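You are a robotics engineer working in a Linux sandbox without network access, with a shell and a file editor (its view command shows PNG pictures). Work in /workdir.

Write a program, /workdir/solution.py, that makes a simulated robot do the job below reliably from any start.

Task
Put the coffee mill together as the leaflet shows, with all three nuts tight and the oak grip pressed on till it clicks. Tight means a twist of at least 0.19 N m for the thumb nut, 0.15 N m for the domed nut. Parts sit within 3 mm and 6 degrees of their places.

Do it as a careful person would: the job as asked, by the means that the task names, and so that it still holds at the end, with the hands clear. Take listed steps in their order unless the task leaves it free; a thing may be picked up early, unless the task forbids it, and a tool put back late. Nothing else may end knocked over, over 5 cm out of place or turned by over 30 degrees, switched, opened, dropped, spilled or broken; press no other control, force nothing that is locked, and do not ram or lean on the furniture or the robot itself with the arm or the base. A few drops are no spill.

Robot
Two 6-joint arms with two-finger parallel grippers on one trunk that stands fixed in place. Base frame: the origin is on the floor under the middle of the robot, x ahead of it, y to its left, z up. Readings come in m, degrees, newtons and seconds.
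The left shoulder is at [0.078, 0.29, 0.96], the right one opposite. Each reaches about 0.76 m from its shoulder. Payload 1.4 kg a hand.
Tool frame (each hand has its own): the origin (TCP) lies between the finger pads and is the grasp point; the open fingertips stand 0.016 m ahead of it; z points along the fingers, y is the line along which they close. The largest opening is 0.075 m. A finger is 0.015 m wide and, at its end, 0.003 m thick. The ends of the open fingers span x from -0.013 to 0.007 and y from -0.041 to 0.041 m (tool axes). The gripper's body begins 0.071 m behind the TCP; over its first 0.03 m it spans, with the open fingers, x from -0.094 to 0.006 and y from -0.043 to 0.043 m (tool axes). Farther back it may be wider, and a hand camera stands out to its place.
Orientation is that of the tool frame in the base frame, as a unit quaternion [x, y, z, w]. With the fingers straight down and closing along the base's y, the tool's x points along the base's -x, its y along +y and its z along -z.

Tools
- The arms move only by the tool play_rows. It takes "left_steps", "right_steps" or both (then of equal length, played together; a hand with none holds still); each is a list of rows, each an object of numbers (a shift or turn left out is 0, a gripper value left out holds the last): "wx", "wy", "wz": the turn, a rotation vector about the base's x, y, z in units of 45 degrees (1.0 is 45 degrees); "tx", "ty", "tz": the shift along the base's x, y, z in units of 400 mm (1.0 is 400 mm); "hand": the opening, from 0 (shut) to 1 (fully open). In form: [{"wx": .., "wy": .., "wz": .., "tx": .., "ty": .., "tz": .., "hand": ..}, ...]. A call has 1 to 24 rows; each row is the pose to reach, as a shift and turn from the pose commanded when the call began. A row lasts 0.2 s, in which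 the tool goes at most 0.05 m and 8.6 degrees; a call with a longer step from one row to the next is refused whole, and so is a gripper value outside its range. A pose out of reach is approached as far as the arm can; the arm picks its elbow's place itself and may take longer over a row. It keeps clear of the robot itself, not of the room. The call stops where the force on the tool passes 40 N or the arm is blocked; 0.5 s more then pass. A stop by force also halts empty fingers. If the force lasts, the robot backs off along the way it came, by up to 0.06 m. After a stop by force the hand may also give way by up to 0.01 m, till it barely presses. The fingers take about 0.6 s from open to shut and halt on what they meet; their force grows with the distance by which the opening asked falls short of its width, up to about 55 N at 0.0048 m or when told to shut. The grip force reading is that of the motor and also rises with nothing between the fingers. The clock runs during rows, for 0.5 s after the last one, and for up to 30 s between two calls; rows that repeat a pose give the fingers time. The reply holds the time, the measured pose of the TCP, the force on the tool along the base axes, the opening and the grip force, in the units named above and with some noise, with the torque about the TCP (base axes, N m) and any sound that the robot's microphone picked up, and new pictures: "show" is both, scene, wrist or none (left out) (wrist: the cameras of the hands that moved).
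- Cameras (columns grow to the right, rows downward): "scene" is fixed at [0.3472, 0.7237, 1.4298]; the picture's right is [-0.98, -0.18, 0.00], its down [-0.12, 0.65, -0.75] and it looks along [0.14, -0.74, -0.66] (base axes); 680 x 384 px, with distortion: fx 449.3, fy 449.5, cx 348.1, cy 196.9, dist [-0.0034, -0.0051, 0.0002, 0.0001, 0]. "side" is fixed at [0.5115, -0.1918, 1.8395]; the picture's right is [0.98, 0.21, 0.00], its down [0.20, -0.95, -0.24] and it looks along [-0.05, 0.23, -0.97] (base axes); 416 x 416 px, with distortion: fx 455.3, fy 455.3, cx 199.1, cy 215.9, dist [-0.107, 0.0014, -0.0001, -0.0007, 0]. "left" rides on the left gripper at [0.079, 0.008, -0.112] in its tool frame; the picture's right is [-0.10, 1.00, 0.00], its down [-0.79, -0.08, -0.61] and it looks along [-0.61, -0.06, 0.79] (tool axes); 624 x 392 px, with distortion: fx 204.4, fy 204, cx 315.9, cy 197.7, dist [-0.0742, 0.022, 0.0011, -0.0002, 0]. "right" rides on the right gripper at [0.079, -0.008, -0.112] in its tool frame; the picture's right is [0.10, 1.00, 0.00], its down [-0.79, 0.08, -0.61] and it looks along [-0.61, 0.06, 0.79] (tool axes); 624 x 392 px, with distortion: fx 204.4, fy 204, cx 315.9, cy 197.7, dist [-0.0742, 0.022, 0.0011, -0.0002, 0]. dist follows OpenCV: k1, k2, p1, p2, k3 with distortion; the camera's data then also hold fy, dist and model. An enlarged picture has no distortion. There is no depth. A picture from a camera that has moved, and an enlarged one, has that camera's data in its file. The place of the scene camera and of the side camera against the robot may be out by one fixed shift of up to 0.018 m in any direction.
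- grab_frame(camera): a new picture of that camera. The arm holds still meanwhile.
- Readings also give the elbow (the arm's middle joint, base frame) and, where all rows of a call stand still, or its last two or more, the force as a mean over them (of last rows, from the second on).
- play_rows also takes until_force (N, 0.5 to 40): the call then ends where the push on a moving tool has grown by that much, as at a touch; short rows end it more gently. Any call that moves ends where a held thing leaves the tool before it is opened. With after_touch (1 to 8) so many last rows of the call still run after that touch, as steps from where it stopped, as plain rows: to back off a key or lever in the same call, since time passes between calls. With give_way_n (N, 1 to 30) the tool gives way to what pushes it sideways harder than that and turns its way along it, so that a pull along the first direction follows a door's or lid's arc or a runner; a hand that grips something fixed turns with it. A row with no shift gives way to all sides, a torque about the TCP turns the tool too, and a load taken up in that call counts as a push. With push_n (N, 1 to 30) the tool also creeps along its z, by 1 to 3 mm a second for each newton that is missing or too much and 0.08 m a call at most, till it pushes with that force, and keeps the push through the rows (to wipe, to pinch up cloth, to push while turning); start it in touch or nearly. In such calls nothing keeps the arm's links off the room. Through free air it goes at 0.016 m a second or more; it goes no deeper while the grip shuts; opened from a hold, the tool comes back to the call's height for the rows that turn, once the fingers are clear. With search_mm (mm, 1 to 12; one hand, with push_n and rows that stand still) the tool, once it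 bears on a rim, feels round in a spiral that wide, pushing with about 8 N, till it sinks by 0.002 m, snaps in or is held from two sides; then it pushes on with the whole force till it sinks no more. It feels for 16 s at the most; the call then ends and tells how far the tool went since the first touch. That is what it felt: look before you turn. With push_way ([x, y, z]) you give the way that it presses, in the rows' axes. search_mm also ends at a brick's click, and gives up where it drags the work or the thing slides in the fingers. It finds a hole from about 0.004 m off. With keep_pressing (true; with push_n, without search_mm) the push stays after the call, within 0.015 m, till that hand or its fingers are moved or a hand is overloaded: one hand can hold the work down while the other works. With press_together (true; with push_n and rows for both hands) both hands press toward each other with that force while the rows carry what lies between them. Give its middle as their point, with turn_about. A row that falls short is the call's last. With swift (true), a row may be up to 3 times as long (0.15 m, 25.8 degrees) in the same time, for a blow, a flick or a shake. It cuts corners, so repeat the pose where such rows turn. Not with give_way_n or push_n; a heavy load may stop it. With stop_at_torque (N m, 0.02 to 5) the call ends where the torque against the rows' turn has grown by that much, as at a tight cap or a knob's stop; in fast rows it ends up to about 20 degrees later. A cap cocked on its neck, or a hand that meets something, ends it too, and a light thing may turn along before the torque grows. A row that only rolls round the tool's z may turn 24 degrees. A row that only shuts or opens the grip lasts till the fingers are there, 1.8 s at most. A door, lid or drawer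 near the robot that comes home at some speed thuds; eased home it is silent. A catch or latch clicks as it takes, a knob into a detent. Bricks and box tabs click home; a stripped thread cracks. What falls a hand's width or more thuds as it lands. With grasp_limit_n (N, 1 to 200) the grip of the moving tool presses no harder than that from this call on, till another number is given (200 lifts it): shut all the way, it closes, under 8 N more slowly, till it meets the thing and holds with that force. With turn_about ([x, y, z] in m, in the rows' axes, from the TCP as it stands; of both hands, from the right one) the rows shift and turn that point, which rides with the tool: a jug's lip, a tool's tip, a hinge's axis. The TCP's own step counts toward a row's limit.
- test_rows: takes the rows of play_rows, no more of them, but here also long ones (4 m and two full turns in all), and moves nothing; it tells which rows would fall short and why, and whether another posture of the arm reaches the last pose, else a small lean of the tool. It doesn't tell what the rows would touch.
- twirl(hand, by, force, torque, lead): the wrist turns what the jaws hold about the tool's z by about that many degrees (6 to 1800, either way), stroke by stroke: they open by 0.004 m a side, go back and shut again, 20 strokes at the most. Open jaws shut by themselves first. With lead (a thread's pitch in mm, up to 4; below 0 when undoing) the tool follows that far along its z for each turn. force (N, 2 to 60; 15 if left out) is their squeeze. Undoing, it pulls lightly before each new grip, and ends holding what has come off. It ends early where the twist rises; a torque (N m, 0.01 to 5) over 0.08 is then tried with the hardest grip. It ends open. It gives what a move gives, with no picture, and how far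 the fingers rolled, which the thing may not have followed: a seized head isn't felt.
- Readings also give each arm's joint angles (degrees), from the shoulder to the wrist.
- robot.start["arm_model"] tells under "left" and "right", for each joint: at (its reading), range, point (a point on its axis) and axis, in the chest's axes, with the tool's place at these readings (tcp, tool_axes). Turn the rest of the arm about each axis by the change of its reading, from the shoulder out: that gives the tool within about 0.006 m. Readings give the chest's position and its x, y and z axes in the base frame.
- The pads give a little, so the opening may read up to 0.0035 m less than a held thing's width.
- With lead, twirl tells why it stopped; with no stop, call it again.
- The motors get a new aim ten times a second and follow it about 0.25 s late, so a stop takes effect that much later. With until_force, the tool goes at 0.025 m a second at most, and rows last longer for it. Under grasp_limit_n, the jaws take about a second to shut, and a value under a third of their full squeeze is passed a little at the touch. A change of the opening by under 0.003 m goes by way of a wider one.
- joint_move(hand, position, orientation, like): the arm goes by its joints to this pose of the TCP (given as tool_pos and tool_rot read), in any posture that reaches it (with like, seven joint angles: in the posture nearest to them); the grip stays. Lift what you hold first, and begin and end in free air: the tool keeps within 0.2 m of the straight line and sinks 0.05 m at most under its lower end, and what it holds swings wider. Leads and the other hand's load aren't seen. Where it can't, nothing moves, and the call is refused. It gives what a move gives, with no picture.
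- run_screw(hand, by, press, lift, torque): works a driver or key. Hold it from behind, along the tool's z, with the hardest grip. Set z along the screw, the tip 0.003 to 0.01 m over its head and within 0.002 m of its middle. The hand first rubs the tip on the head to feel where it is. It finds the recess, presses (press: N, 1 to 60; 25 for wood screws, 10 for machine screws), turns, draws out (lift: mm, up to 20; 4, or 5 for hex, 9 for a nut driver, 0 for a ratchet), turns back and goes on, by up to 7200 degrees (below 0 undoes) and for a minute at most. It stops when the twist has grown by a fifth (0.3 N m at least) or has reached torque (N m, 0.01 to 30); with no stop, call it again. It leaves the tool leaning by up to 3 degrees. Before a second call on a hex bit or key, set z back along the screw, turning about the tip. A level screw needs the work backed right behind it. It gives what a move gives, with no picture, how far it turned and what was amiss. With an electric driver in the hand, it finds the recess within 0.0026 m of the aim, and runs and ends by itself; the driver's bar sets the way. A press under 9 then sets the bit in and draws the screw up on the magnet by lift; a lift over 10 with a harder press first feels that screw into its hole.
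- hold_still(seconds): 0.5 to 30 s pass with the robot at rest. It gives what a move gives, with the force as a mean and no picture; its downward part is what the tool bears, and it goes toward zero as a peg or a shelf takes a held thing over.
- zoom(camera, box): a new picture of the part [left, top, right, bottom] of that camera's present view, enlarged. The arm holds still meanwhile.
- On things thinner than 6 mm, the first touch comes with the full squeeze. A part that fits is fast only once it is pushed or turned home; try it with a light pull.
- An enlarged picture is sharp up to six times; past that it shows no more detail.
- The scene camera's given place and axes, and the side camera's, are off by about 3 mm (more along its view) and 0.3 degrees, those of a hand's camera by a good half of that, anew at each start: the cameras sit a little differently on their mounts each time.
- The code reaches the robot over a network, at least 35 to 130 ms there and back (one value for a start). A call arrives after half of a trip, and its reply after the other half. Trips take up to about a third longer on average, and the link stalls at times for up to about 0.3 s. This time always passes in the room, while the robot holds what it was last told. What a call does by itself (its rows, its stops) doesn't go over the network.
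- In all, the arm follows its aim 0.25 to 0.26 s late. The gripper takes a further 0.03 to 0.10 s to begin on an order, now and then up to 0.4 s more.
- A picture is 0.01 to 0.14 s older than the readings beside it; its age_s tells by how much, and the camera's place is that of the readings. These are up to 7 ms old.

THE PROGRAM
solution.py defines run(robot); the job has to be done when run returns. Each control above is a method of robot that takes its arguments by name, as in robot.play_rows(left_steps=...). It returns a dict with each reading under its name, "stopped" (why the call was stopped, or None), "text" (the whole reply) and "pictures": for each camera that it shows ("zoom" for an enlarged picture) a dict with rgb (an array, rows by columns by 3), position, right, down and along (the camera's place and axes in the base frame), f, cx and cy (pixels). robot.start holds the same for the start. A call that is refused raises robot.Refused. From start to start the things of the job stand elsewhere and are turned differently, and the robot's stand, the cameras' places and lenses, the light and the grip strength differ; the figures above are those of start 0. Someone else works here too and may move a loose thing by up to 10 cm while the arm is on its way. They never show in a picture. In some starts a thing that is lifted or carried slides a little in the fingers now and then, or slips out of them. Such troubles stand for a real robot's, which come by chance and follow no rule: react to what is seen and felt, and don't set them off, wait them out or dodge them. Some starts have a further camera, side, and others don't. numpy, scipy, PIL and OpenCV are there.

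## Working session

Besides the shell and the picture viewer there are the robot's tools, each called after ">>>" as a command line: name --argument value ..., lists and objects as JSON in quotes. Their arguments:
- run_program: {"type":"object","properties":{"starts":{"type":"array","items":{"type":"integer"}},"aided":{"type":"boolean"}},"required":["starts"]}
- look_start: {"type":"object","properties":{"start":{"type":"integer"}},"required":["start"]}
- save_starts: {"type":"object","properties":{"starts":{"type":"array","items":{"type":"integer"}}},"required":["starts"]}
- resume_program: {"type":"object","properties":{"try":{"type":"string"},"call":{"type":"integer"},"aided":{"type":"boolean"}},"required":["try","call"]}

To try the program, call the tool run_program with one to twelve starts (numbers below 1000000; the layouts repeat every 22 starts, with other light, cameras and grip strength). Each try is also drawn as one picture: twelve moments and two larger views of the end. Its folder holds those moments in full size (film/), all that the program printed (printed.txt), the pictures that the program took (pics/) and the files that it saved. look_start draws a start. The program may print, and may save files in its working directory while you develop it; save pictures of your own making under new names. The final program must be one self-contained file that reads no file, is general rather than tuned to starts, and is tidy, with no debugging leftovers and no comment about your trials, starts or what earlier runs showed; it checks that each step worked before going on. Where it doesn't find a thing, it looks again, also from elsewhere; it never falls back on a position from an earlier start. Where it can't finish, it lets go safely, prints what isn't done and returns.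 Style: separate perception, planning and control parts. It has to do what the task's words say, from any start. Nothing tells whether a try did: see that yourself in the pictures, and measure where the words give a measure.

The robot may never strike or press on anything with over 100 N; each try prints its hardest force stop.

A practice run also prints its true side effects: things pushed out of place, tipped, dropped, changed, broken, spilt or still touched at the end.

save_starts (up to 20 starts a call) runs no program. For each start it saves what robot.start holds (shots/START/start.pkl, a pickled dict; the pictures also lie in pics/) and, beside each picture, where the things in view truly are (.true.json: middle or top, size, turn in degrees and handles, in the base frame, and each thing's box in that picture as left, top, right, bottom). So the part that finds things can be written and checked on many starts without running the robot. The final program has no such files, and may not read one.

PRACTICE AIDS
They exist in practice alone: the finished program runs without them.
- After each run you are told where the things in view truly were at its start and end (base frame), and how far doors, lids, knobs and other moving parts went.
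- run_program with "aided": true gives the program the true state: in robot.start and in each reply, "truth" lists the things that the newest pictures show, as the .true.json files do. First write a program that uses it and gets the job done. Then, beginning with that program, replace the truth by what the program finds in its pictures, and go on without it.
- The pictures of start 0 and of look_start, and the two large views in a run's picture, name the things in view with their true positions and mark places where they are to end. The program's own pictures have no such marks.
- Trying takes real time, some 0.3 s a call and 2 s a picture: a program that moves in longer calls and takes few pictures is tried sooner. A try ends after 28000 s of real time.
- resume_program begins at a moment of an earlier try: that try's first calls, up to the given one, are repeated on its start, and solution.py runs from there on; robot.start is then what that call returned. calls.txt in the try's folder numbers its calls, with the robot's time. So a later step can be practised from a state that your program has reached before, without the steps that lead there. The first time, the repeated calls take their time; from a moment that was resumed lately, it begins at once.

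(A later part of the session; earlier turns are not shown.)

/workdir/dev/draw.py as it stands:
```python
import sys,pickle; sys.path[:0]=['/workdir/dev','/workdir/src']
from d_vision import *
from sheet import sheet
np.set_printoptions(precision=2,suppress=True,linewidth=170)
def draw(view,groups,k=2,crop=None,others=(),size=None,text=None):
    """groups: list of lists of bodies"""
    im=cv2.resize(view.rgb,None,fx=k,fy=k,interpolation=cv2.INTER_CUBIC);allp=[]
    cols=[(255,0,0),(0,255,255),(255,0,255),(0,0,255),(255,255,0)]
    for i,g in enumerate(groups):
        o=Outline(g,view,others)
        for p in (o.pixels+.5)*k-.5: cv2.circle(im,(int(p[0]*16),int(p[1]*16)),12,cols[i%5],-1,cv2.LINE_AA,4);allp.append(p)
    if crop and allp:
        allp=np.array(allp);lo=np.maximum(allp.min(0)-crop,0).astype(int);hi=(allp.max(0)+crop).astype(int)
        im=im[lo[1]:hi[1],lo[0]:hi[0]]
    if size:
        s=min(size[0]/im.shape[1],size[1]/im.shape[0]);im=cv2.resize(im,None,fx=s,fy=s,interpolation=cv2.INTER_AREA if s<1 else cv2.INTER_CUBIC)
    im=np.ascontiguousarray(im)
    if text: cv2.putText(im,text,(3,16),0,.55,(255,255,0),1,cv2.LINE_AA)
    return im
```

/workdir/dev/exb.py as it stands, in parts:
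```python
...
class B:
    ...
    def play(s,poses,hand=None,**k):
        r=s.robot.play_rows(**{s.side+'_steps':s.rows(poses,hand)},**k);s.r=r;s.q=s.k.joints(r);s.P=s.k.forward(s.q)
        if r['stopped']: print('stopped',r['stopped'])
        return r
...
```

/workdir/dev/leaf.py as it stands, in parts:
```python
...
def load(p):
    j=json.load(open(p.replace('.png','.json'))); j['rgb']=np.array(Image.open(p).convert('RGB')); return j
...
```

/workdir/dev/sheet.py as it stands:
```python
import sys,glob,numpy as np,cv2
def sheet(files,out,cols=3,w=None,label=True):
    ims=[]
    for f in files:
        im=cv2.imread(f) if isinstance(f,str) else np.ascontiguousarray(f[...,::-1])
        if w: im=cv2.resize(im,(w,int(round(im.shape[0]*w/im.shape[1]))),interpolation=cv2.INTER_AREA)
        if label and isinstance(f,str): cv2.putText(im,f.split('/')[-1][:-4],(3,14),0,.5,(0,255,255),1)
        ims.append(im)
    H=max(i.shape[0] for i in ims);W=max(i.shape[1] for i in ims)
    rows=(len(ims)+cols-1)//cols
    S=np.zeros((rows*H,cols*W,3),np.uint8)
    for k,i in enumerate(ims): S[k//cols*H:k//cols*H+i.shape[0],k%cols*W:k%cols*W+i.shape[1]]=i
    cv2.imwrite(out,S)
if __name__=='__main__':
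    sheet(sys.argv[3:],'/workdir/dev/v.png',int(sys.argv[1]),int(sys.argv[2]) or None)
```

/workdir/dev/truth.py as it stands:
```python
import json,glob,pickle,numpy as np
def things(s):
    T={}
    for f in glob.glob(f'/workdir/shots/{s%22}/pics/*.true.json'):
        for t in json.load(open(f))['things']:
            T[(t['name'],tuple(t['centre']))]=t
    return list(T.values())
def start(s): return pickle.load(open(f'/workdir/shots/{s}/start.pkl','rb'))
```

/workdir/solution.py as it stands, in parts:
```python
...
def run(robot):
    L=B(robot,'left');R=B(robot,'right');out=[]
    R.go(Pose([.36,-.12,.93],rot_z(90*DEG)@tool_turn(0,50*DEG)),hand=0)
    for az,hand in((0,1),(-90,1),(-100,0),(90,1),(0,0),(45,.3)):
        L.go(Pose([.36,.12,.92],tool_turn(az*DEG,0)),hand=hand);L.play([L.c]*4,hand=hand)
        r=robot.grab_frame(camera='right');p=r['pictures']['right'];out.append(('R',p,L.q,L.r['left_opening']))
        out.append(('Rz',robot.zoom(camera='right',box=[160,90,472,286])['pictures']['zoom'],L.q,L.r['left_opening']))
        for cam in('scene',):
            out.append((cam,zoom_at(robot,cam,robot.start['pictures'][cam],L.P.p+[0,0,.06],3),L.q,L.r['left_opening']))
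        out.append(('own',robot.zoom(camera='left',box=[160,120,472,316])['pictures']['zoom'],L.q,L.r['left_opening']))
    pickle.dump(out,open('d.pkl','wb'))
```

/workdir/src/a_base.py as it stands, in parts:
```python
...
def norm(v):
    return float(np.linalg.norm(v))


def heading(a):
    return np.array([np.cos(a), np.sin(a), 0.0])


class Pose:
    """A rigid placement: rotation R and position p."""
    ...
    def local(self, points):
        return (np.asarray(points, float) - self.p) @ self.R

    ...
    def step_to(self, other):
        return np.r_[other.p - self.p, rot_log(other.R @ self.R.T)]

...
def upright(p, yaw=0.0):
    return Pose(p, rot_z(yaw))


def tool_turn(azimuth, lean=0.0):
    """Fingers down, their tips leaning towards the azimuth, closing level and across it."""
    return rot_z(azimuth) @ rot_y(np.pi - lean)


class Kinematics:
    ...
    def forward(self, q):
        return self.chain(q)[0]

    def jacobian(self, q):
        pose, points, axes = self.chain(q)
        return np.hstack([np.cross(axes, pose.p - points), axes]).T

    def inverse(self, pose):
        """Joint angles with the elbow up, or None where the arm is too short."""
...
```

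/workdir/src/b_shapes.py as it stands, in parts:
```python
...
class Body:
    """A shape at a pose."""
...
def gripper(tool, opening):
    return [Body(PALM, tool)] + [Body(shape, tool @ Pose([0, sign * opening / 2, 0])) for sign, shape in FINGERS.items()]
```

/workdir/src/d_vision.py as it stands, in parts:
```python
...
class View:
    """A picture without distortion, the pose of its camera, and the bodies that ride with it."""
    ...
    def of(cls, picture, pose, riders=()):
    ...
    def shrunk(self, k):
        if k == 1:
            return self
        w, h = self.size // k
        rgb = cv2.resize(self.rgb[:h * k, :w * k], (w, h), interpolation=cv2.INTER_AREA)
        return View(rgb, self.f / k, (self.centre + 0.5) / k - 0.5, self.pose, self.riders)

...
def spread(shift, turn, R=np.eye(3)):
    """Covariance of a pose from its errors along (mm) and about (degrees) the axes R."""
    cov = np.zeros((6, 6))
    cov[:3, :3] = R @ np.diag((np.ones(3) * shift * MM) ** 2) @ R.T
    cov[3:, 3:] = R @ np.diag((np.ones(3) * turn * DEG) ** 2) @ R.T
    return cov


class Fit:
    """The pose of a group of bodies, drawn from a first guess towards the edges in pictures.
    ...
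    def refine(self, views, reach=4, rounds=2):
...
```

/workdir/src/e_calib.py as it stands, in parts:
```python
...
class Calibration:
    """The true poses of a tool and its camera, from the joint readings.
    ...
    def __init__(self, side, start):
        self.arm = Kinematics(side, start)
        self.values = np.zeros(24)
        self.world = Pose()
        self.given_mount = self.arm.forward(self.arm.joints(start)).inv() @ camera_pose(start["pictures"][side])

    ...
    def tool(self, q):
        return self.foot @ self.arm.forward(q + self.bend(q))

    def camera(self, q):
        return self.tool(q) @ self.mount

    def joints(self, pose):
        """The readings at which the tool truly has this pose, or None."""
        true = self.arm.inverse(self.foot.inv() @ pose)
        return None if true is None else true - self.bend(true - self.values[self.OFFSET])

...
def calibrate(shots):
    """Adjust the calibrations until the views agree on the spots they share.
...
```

```bash
cd /workdir; cat > dev/c1.py <<'EOF'
import os;os.environ['OPENBLAS_NUM_THREADS']='1'
from draw import *
from e_calib import *
import time,dims
def load6(s,sel=None):
    D=pickle.load(open(f'/workdir/runs/006_start{s}/d.pkl','rb'));C=Calibration('left',D['start']);shots=[]
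    for o in D['out']:
        q=C.arm.joints({'left_joint angles':o['q'],'left_tool_pos':o['p'],'left_tool_rot':Rotation.from_matrix(o['R']).as_quat(),'left_elbow':np.array(o['el'])})
        shots.append((C,q,View.of(o['pic'],C.camera(q),gripper(C.tool(q),.075))))
    return C,shots
if __name__=='__main__':
  for s in (0,22,44,66,88,110):
    C,shots=load6(s);t=time.time();X=calibrate(shots);play,miss,cnt=calibrate.debug
    print(s,'t %.1f'%(time.time()-t),len(X),'med',np.median(miss).round(2),'minobs',cnt.min(),'play rms',(play.std(0)/([MM]*3+[DEG]*3)))
    v=C.values;print('   foot',v[:3]/MM,v[3:6]/DEG,'off',v[6:12]/DEG,'sag',v[13:17]/DEG,'mount',v[18:21]/MM,v[21:]/DEG)
    P=dict(dims.P0['box']);P.update(z=86,oz=55,p0=65,p1=80,tz=138,pz=73,bz=12,pr=24,nl=30)
    vs=[v for _,_,v in shots]
    F=Fit([Body(dims.box(P),upright([.532,.122,.74],-94*DEG))],spread(15,4)).refine([v.shrunk(2) for v in vs],6,3).refine(vs)
    print('   box',round(F.quality,2),F.guess.step_to(F.pose)/([MM]*3+[DEG]*3),'tcp err',np.std([C.tool(q).p-C.arm.forward(q).p for _,q,_ in shots],0)/MM)
EOF
cd dev; python3 c1.py
```

```text
0 t 4.7 242 med 0.18 minobs 6 play rms [0.25 0.37 0.25 0.05 0.06 0.12]
   foot [ 0.21 -1.16 -1.8 ] [ 0.12 -1.58  0.01] off [ 0.01  0.05  1.32 -0.51 -0.38 -0.95] sag [ 1.36 -2.41  5.35  1.15] mount [ 0.34  1.38 -1.39] [-0.1  -0.02 -0.03]
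   box 0.76 [2.4  1.18 3.48 0.09 0.56 0.  ] tcp err [0.99 0.72 1.32]
22 t 4.7 279 med 0.22 minobs 15 play rms [0.25 0.36 0.33 0.08 0.1  0.13]
   foot [ 0.84 -0.45 -0.95] [-0.25 -1.32 -0.03] off [-0.03  0.27  0.9  -0.32 -0.3  -1.06] sag [ 1.14 -1.05  3.   -1.06] mount [ 0.18  1.55 -1.01] [-0.07  0.02 -0.04]
   box 0.67 [ 0.23 -0.71  3.33 -0.18  1.43 -0.16] tcp err [0.67 0.57 0.57]
44 t 4.8 291 med 0.18 minobs 9 play rms [0.25 0.38 0.19 0.07 0.06 0.12]
   foot [ 0.15 -1.18 -1.64] [ 0.28 -1.64  0.02] off [ 0.02  0.27  1.11 -0.47 -0.34 -0.87] sag [ 0.96 -1.74  5.6   1.84] mount [ 4.08  2.77 -3.69] [ 0.14 -0.2  -0.06]
   box 0.73 [ 1.76  1.07  3.28 -0.07  0.81 -0.03] tcp err [1.03 0.82 1.37]
66 t 4.9 281 med 0.2 minobs 9 play rms [0.24 0.35 0.24 0.08 0.07 0.13]
   foot [ 0.69 -0.8  -1.68] [-0.02 -1.48  0.01] off [ 0.01  0.16  1.27 -0.4  -0.27 -0.89] sag [ 1.18 -2.32  4.58  0.4 ] mount [-1.95  1.37 -0.9 ] [ 0.1   0.03 -0.04]
   box 0.75 [ 0.94  0.35  4.55 -0.12  1.01  0.02] tcp err [0.82 0.66 0.91]
88 t 4.7 231 med 0.2 minobs 6 play rms [0.26 0.38 0.22 0.06 0.06 0.12]
   foot [ 0.33 -1.12 -3.37] [ 0.06 -1.62  0.  ] off [ 0.   -0.12  0.9  -0.37 -0.4  -0.88] sag [ 1.48 -1.05  2.86  1.03] mount [ 1.12 -0.51 -2.27] [ 0.01 -0.14  0.01]
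   box 0.74 [2.9  1.18 4.88 0.08 0.36 0.06] tcp err [1.04 0.59 1.14]
110 t 4.8 227 med 0.23 minobs 9 play rms [0.28 0.4  0.46 0.11 0.15 0.12]
   foot [ 0.2  -0.47 -2.8 ] [-0.28 -1.53 -0.06] off [-0.06 -0.22  1.38 -0.38 -0.44 -0.95] sag [ 2.29 -3.23  3.81  1.03] mount [-1.47  0.5   0.27] [-0.01 -0.25 -0.02]
   box 0.57 [ 0.56 -1.53  5.94 -0.44  1.11 -0.27] tcp err [0.67 0.51 0.94]
```

```bash
cd /workdir; cat > src/h_arm.py <<'EOF'
from e_calib import *


# ======================================================================================
# Control: one arm
# ======================================================================================

class Arm:
    """Moves an arm by joint aims, allowing for the friction in its joints, and takes its pictures."""

    FRICTION = np.array([0.23, 0.65, 0.35, 0.15, 0.22, 0.22]) * DEG
    WIDEST = 0.075

    def __init__(self, robot, side):
        self.robot, self.side = robot, side
        self.calibration = Calibration(side, robot.start)
        self.model = self.calibration.arm
        self.lens = robot.start["pictures"][side]
        self.read(robot.start)
        self.aim = self.q.copy()

    def read(self, reply):
        self.reply = reply
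        self.q = self.model.joints(reply)
        self.opening = reply[self.side + "_opening"]
        self.force = np.array(reply[self.side + "_force"])

    @property
    def tool(self):
        return self.calibration.tool(self.q)

    def rows(self, aims, opening, pace):
        """Rows through the joint aims, none longer than the pace."""
        origin, rows, before = self.model.forward(self.aim), [], self.aim
        for aim in aims:
            J = [self.model.jacobian(q) @ (aim - before) for q in (before, (before + aim) / 2, aim)]
            n = int(max(max(norm(d[:3]) / pace, norm(d[3:]) / (170 * DEG * pace)) for d in J)) + 1
            for k in range(1, n + 1):
                rows.append(before + (aim - before) * k / n)
            before = aim
        return rows

    def play(self, aims, opening=None, pace=0.045, **options):
        """Run through the joint aims. Returns why the robot stopped early, or None."""
        aims = self.rows(aims, opening, pace)
        for first in range(0, len(aims), 24):
            origin, rows = self.model.forward(self.aim), []
            for aim in aims[first:first + 24]:
                step = origin.step_to(self.model.forward(aim)) / np.repeat([0.4, 45 * DEG], 3)
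                rows.append(dict(zip(("tx", "ty", "tz", "wx", "wy", "wz"), step.tolist())))
                if opening is not None:
                    rows[-1]["hand"] = float(np.clip(opening / self.WIDEST, 0, 1))
            self.read(self.robot.play_rows(**{self.side + "_steps": rows}, **options))
            self.aim = aim
            if self.reply["stopped"]:
                self.aim = self.q.copy()
                return self.reply["stopped"]
        return None

    def go(self, joints, opening=None, pace=0.045):
        """Pass through free air by these joint readings and come to rest at the last."""
        way = np.sign(joints[-1] - ([self.q] + list(joints))[-2])
        end = joints[-1] + way * self.FRICTION
        return self.play([*joints[:-1], end, end], opening, pace)

    def view(self, picture):
        return View.of(picture, self.calibration.camera(self.q), gripper(self.tool, self.opening))

    def look(self, points=None, most=6.0):
        """A picture, enlarged to the points if there are any."""
        if points is None:
            reply = self.robot.grab_frame(camera=self.side)
            self.read(reply)
            return self.view(reply["pictures"][self.side])
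        size = np.array(self.lens["rgb"].shape[1::-1])
        c = self.calibration.camera(self.q).local(points)
        c = np.clip(c[:, :2] / np.maximum(c[:, 2:], 0.02), -1.6, 1.6)
        square = (c ** 2).sum(1, keepdims=True)
        k1, k2 = self.lens["dist"][:2]
        pixels = np.clip(c * (1 + k1 * square + k2 * square ** 2) * self.lens["f"] + [self.lens["cx"], self.lens["cy"]], 0, size)
        box = size * np.clip((np.ptp(pixels, axis=0) / size).max(), 1 / most, 1)
        corner = np.clip((pixels.min(0) + pixels.max(0) - box) / 2, 0, size - box)
        reply = self.robot.zoom(camera=self.side, box=[int(x) for x in (*corner, *(corner + box))])
        return self.view(reply["pictures"]["zoom"])
EOF
cat > dev/survey.py <<'EOF'
from h_arm import *
SURVEY=[(-10,.24,1.04,0,0),(-20,.38,1.02,60,0),(5,.42,1.02,95,10),(15,.42,1.06,0,20),(30,.40,1.0,-80,-5),(45,.47,1.03,0,35),(50,.38,1.02,0,-5),(65,.40,1.02,-70,15),(55,.26,1.06,-30,0),(25,.28,1.0,40,10)]
PARK=(-35,.22,1.05,0,0)
def station(arm,az,r,z,turn,lean):
    s=arm.model.sign
    p=arm.model.base+heading(s*az*DEG)*r;p[2]=z
    return Pose(p,tool_turn(s*(az+turn)*DEG,lean*DEG))
def survey(arms):
    shots=[];raw=[]
    for arm in arms: arm.go([arm.model.inverse(station(arm,*PARK))],.075)
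    for arm in arms:
        for st in SURVEY:
            arm.go([arm.model.inverse(station(arm,*st))])
            shots.append((arm.calibration,arm.q,arm.look()))
        arm.go([arm.model.inverse(station(arm,*PARK))])
    return shots
if __name__=='__main__':
    import truth
    class R: start=truth.start(0)
    for side in SIDES:
        a=Arm(R,side)
        for st in SURVEY+[PARK]:
            P=station(a,*st);q=a.model.inverse(P);print(side,st,None if q is None else (np.round(q/DEG),(q>a.model.low).all() and (q<a.model.high).all(),np.round((P@a.calibration.mount).p,2)))
EOF
cd dev; PYTHONPATH=../src python3 survey.py | head -11; python3 -c "
import truth,pickle
d=pickle.load(open('/workdir/runs/008_start4/d.pkl','rb'));print(d['fr'].keys() if hasattr(d['fr'],'keys') else type(d['fr']))
print(truth.start(0)['text'][:1500])"
```

```text
<class 'list'>
t: 0.0
left_tool_pos: [0.2991, 0.145, 1.0086]
left_tool_rot: [0.002, 1.0, -0.004, -0.001]
left_force: [0.4, 0.0, 1.0]
left_ft_torque: [0.01, 0.02, -0.03]
left_opening: 0.075
left_grip_force: 0.1
left_joint angles: [28.5, 11.3, 0.0, 85.6, 82.9, 89.6, 28.3]
left_elbow: [0.123, 0.2661, 1.219]
right_tool_pos: [0.261, -0.4627, 1.006]
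right_tool_rot: [0.002, 1.0, -0.007, -0.001]
right_force: [-0.7, -0.8, -0.3]
right_ft_torque: [0.02, 0.0, -0.02]
right_opening: 0.075
right_grip_force: 0.0
right_joint angles: [-33.2, 4.6, 0.0, 93.9, 81.1, 90.7, -33.1]
right_elbow: [0.0946, -0.323, 1.223]
chest position: [-0.0002, -0.0001, 0.96]
chest axes: [[1.0, 0.0004, 0.0], [-0.0004, 1.0, 0.0], [0.0, 0.0, 1.0]]Traceback (most recent call last):
  File "/workdir/dev/survey.py", line 1, in <module>
    from h_arm import *
  File "/workdir/src/h_arm.py", line 1, in <module>
    from e_calib import *
  File "/workdir/src/e_calib.py", line 1, in <module>
    from d_vision import *
  File "/workdir/src/d_vision.py", line 1, in <module>
    from c_parts import *
  File "/workdir/src/c_parts.py", line 1, in <module>
    from b_shapes import *
  File "/workdir/src/b_shapes.py", line 1, in <module>
    from a_base import *
  File "/workdir/src/a_base.py", line 4, in <module>
    import cv2
ModuleNotFoundError: No module named 'cv2'
```

```bash
cd /workdir/dev; echo $PYTHONPATH; sed -i '1i import sys; sys.path[:0]=["/workdir/dev","/workdir/src"]' survey.py; python3 survey.py | head -11
```

```text
left (-10, 0.24, 1.04, 0, 0) (array([10.,  4., 87., 89., -0., -0.]), np.False_, array([0.22, 0.34, 1.15]))
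left (-20, 0.38, 1.02, 60, 0) (array([15., 33., 52., 95.,  0., 55.]), np.False_, array([0.36, 0.49, 1.13]))
left (5, 0.42, 1.02, 95, 10) (array([ -7.,  40.,  40., 101.,  10.,  93.]), np.False_, array([0.5 , 0.36, 1.12]))
left (15, 0.42, 1.06, 0, 20) (array([-15.,  30.,  47.,  83.,  -0.,  -0.]), np.True_, array([0.36, 0.23, 1.14]))
left (30, 0.4, 1.0, -80, -5) (array([-22.,  35.,  55.,  91.,   5., -72.]), np.False_, array([0.36, 0.05, 1.12]))
left (45, 0.47, 1.03, 0, 35) (array([-45.,  22.,  70.,  52.,  -0.,  -0.]), np.True_, array([0.31, 0.06, 1.08]))
left (50, 0.38, 1.02, 0, -5) None
left (65, 0.4, 1.02, -70, 15) (array([-65.,  30.,  56.,  89., -14., -69.]), np.False_, array([ 0.12, -0.06,  1.11]))
left (55, 0.26, 1.06, -30, 0) (array([-51.,   9.,  77.,  95.,  -0., -26.]), np.False_, array([0.14, 0.13, 1.17]))
left (25, 0.28, 1.0, 40, 10) (array([-27.,   2.,  97.,  73.,   6.,  38.]), np.True_, array([0.28, 0.27, 1.1 ]))
left (-35, 0.22, 1.05, 0, 0) (array([35.,  0., 88., 91.,  0.,  0.]), np.False_, array([0.17, 0.39, 1.16]))
```

```bash
cd /workdir/dev; cat > survey.py <<'EOF'
import sys; sys.path[:0]=["/workdir/dev","/workdir/src"]
from h_arm import *
SURVEY=[(-10,4,88,80,0,0),(-15,30,62,82,-8,60),(5,38,52,82,10,95),(15,28,56,76,0,0),(28,34,60,84,0,-90),(45,22,72,54,5,10),(50,32,62,84,-5,0),(62,28,62,82,12,-65),(52,4,88,82,-10,-30),(25,0,97,70,15,40)]
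PARK=(-35,-5,88,82,0,0)
def station(arm,*q):
    s=arm.model.sign
    return np.array(q)*DEG*[s,1,1,1,s,s]
def survey(arms):
    shots=[]
    for arm in arms: arm.go([station(arm,*PARK)],.075)
    for arm in arms:
        for st in SURVEY:
            arm.go([station(arm,*st)])
            v=arm.look();shots.append((arm.calibration,arm.q,v))
        arm.go([station(arm,*PARK)])
    return shots
if __name__=='__main__':
    import truth
    class R: start=truth.start(0)
    a=Arm(R,'right')
    for st in SURVEY+[PARK]:
        P=a.model.forward(station(a,*st));C=P@a.calibration.mount
        print(st,np.round(P.p,2),np.round(C.p,2),np.round(C.R[:,2],2))
EOF
python3 survey.py
cat > ../solution.py <<'EOF'
import sys; sys.path[:0]=['/workdir/dev','/workdir/src']
from survey import *
import pickle
def run(robot):
    arms=[Arm(robot,s) for s in SIDES]
    shots=survey(arms)
    raw=[(c.arm.side,q,v.rgb,v.f,v.centre) for c,q,v in shots]
    pickle.dump(dict(start=robot.start,raw=raw),open('survey.pkl','wb'))
    print('t',arms[1].reply['t'])
EOF
```

```text
(-10, 4, 88, 80, 0, 0) [ 0.33 -0.35  1.03] [ 0.24 -0.34  1.13] [ 0.71 -0.07 -0.7 ]
(-15, 30, 62, 82, -8, 60) [ 0.46 -0.35  1.01] [ 0.42 -0.28  1.12] [ 0.33 -0.49 -0.81]
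(5, 38, 52, 82, 10, 95) [ 0.52 -0.25  0.99] [ 0.5  -0.15  1.08] [ 0.16 -0.73 -0.66]
(15, 28, 56, 76, 0, 0) [ 0.47 -0.19  1.04] [ 0.36 -0.23  1.12] [ 0.8   0.27 -0.53]
(28, 34, 60, 84, 0, -90) [ 0.46 -0.14  0.98] [ 0.5  -0.21  1.09] [-0.31  0.52 -0.79]
(45, 22, 72, 54, 5, 10) [0.39 0.02 1.02] [ 0.29 -0.06  1.07] [ 0.74  0.58 -0.34]
(50, 32, 62, 84, -5, 0) [ 0.29 -0.01  0.99] [ 0.25 -0.08  1.09] [ 0.31  0.57 -0.76]
(62, 28, 62, 82, 12, -65) [0.31 0.02 1.02] [ 0.34 -0.04  1.15] [-0.2   0.48 -0.86]
(52, 4, 88, 82, -10, -30) [ 0.22 -0.08  1.03] [ 0.23 -0.18  1.13] [-0.03  0.75 -0.66]
(25, 0, 97, 70, 15, 40) [ 0.33 -0.19  1.01] [ 0.22 -0.16  1.09] [ 0.81 -0.22 -0.54]
(-35, -5, 88, 82, 0, 0) [ 0.27 -0.44  1.07] [ 0.18 -0.39  1.16] [ 0.68 -0.41 -0.61]
```

```bash
cd /workdir; cat > solution.py <<'EOF'
import sys; sys.path[:0]=['/workdir/dev','/workdir/src']
from survey import *
import pickle
def run(robot):
    arms=[Arm(robot,s) for s in SIDES];raw=[]
    for arm in arms: arm.go([station(arm,*PARK)],.075)
    for arm in arms:
        for st in SURVEY:
            s=arm.go([station(arm,*st)])
            if s: print(s)
            vs=[arm.look()]+[arm.view(robot.zoom(camera=arm.side,box=b)['pictures']['zoom']) for b in([32,50,312,226],[312,50,592,226])]
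            raw.append((arm.side,arm.q,[(v.rgb,v.f,v.centre) for v in vs]))
        arm.go([station(arm,*PARK)])
    pickle.dump(dict(start=robot.start,raw=raw),open('survey.pkl','wb'))
EOF
df -h /workdir | tail -1
```

```text
/dev/vda        252G  2.0G   80G   3% /
```

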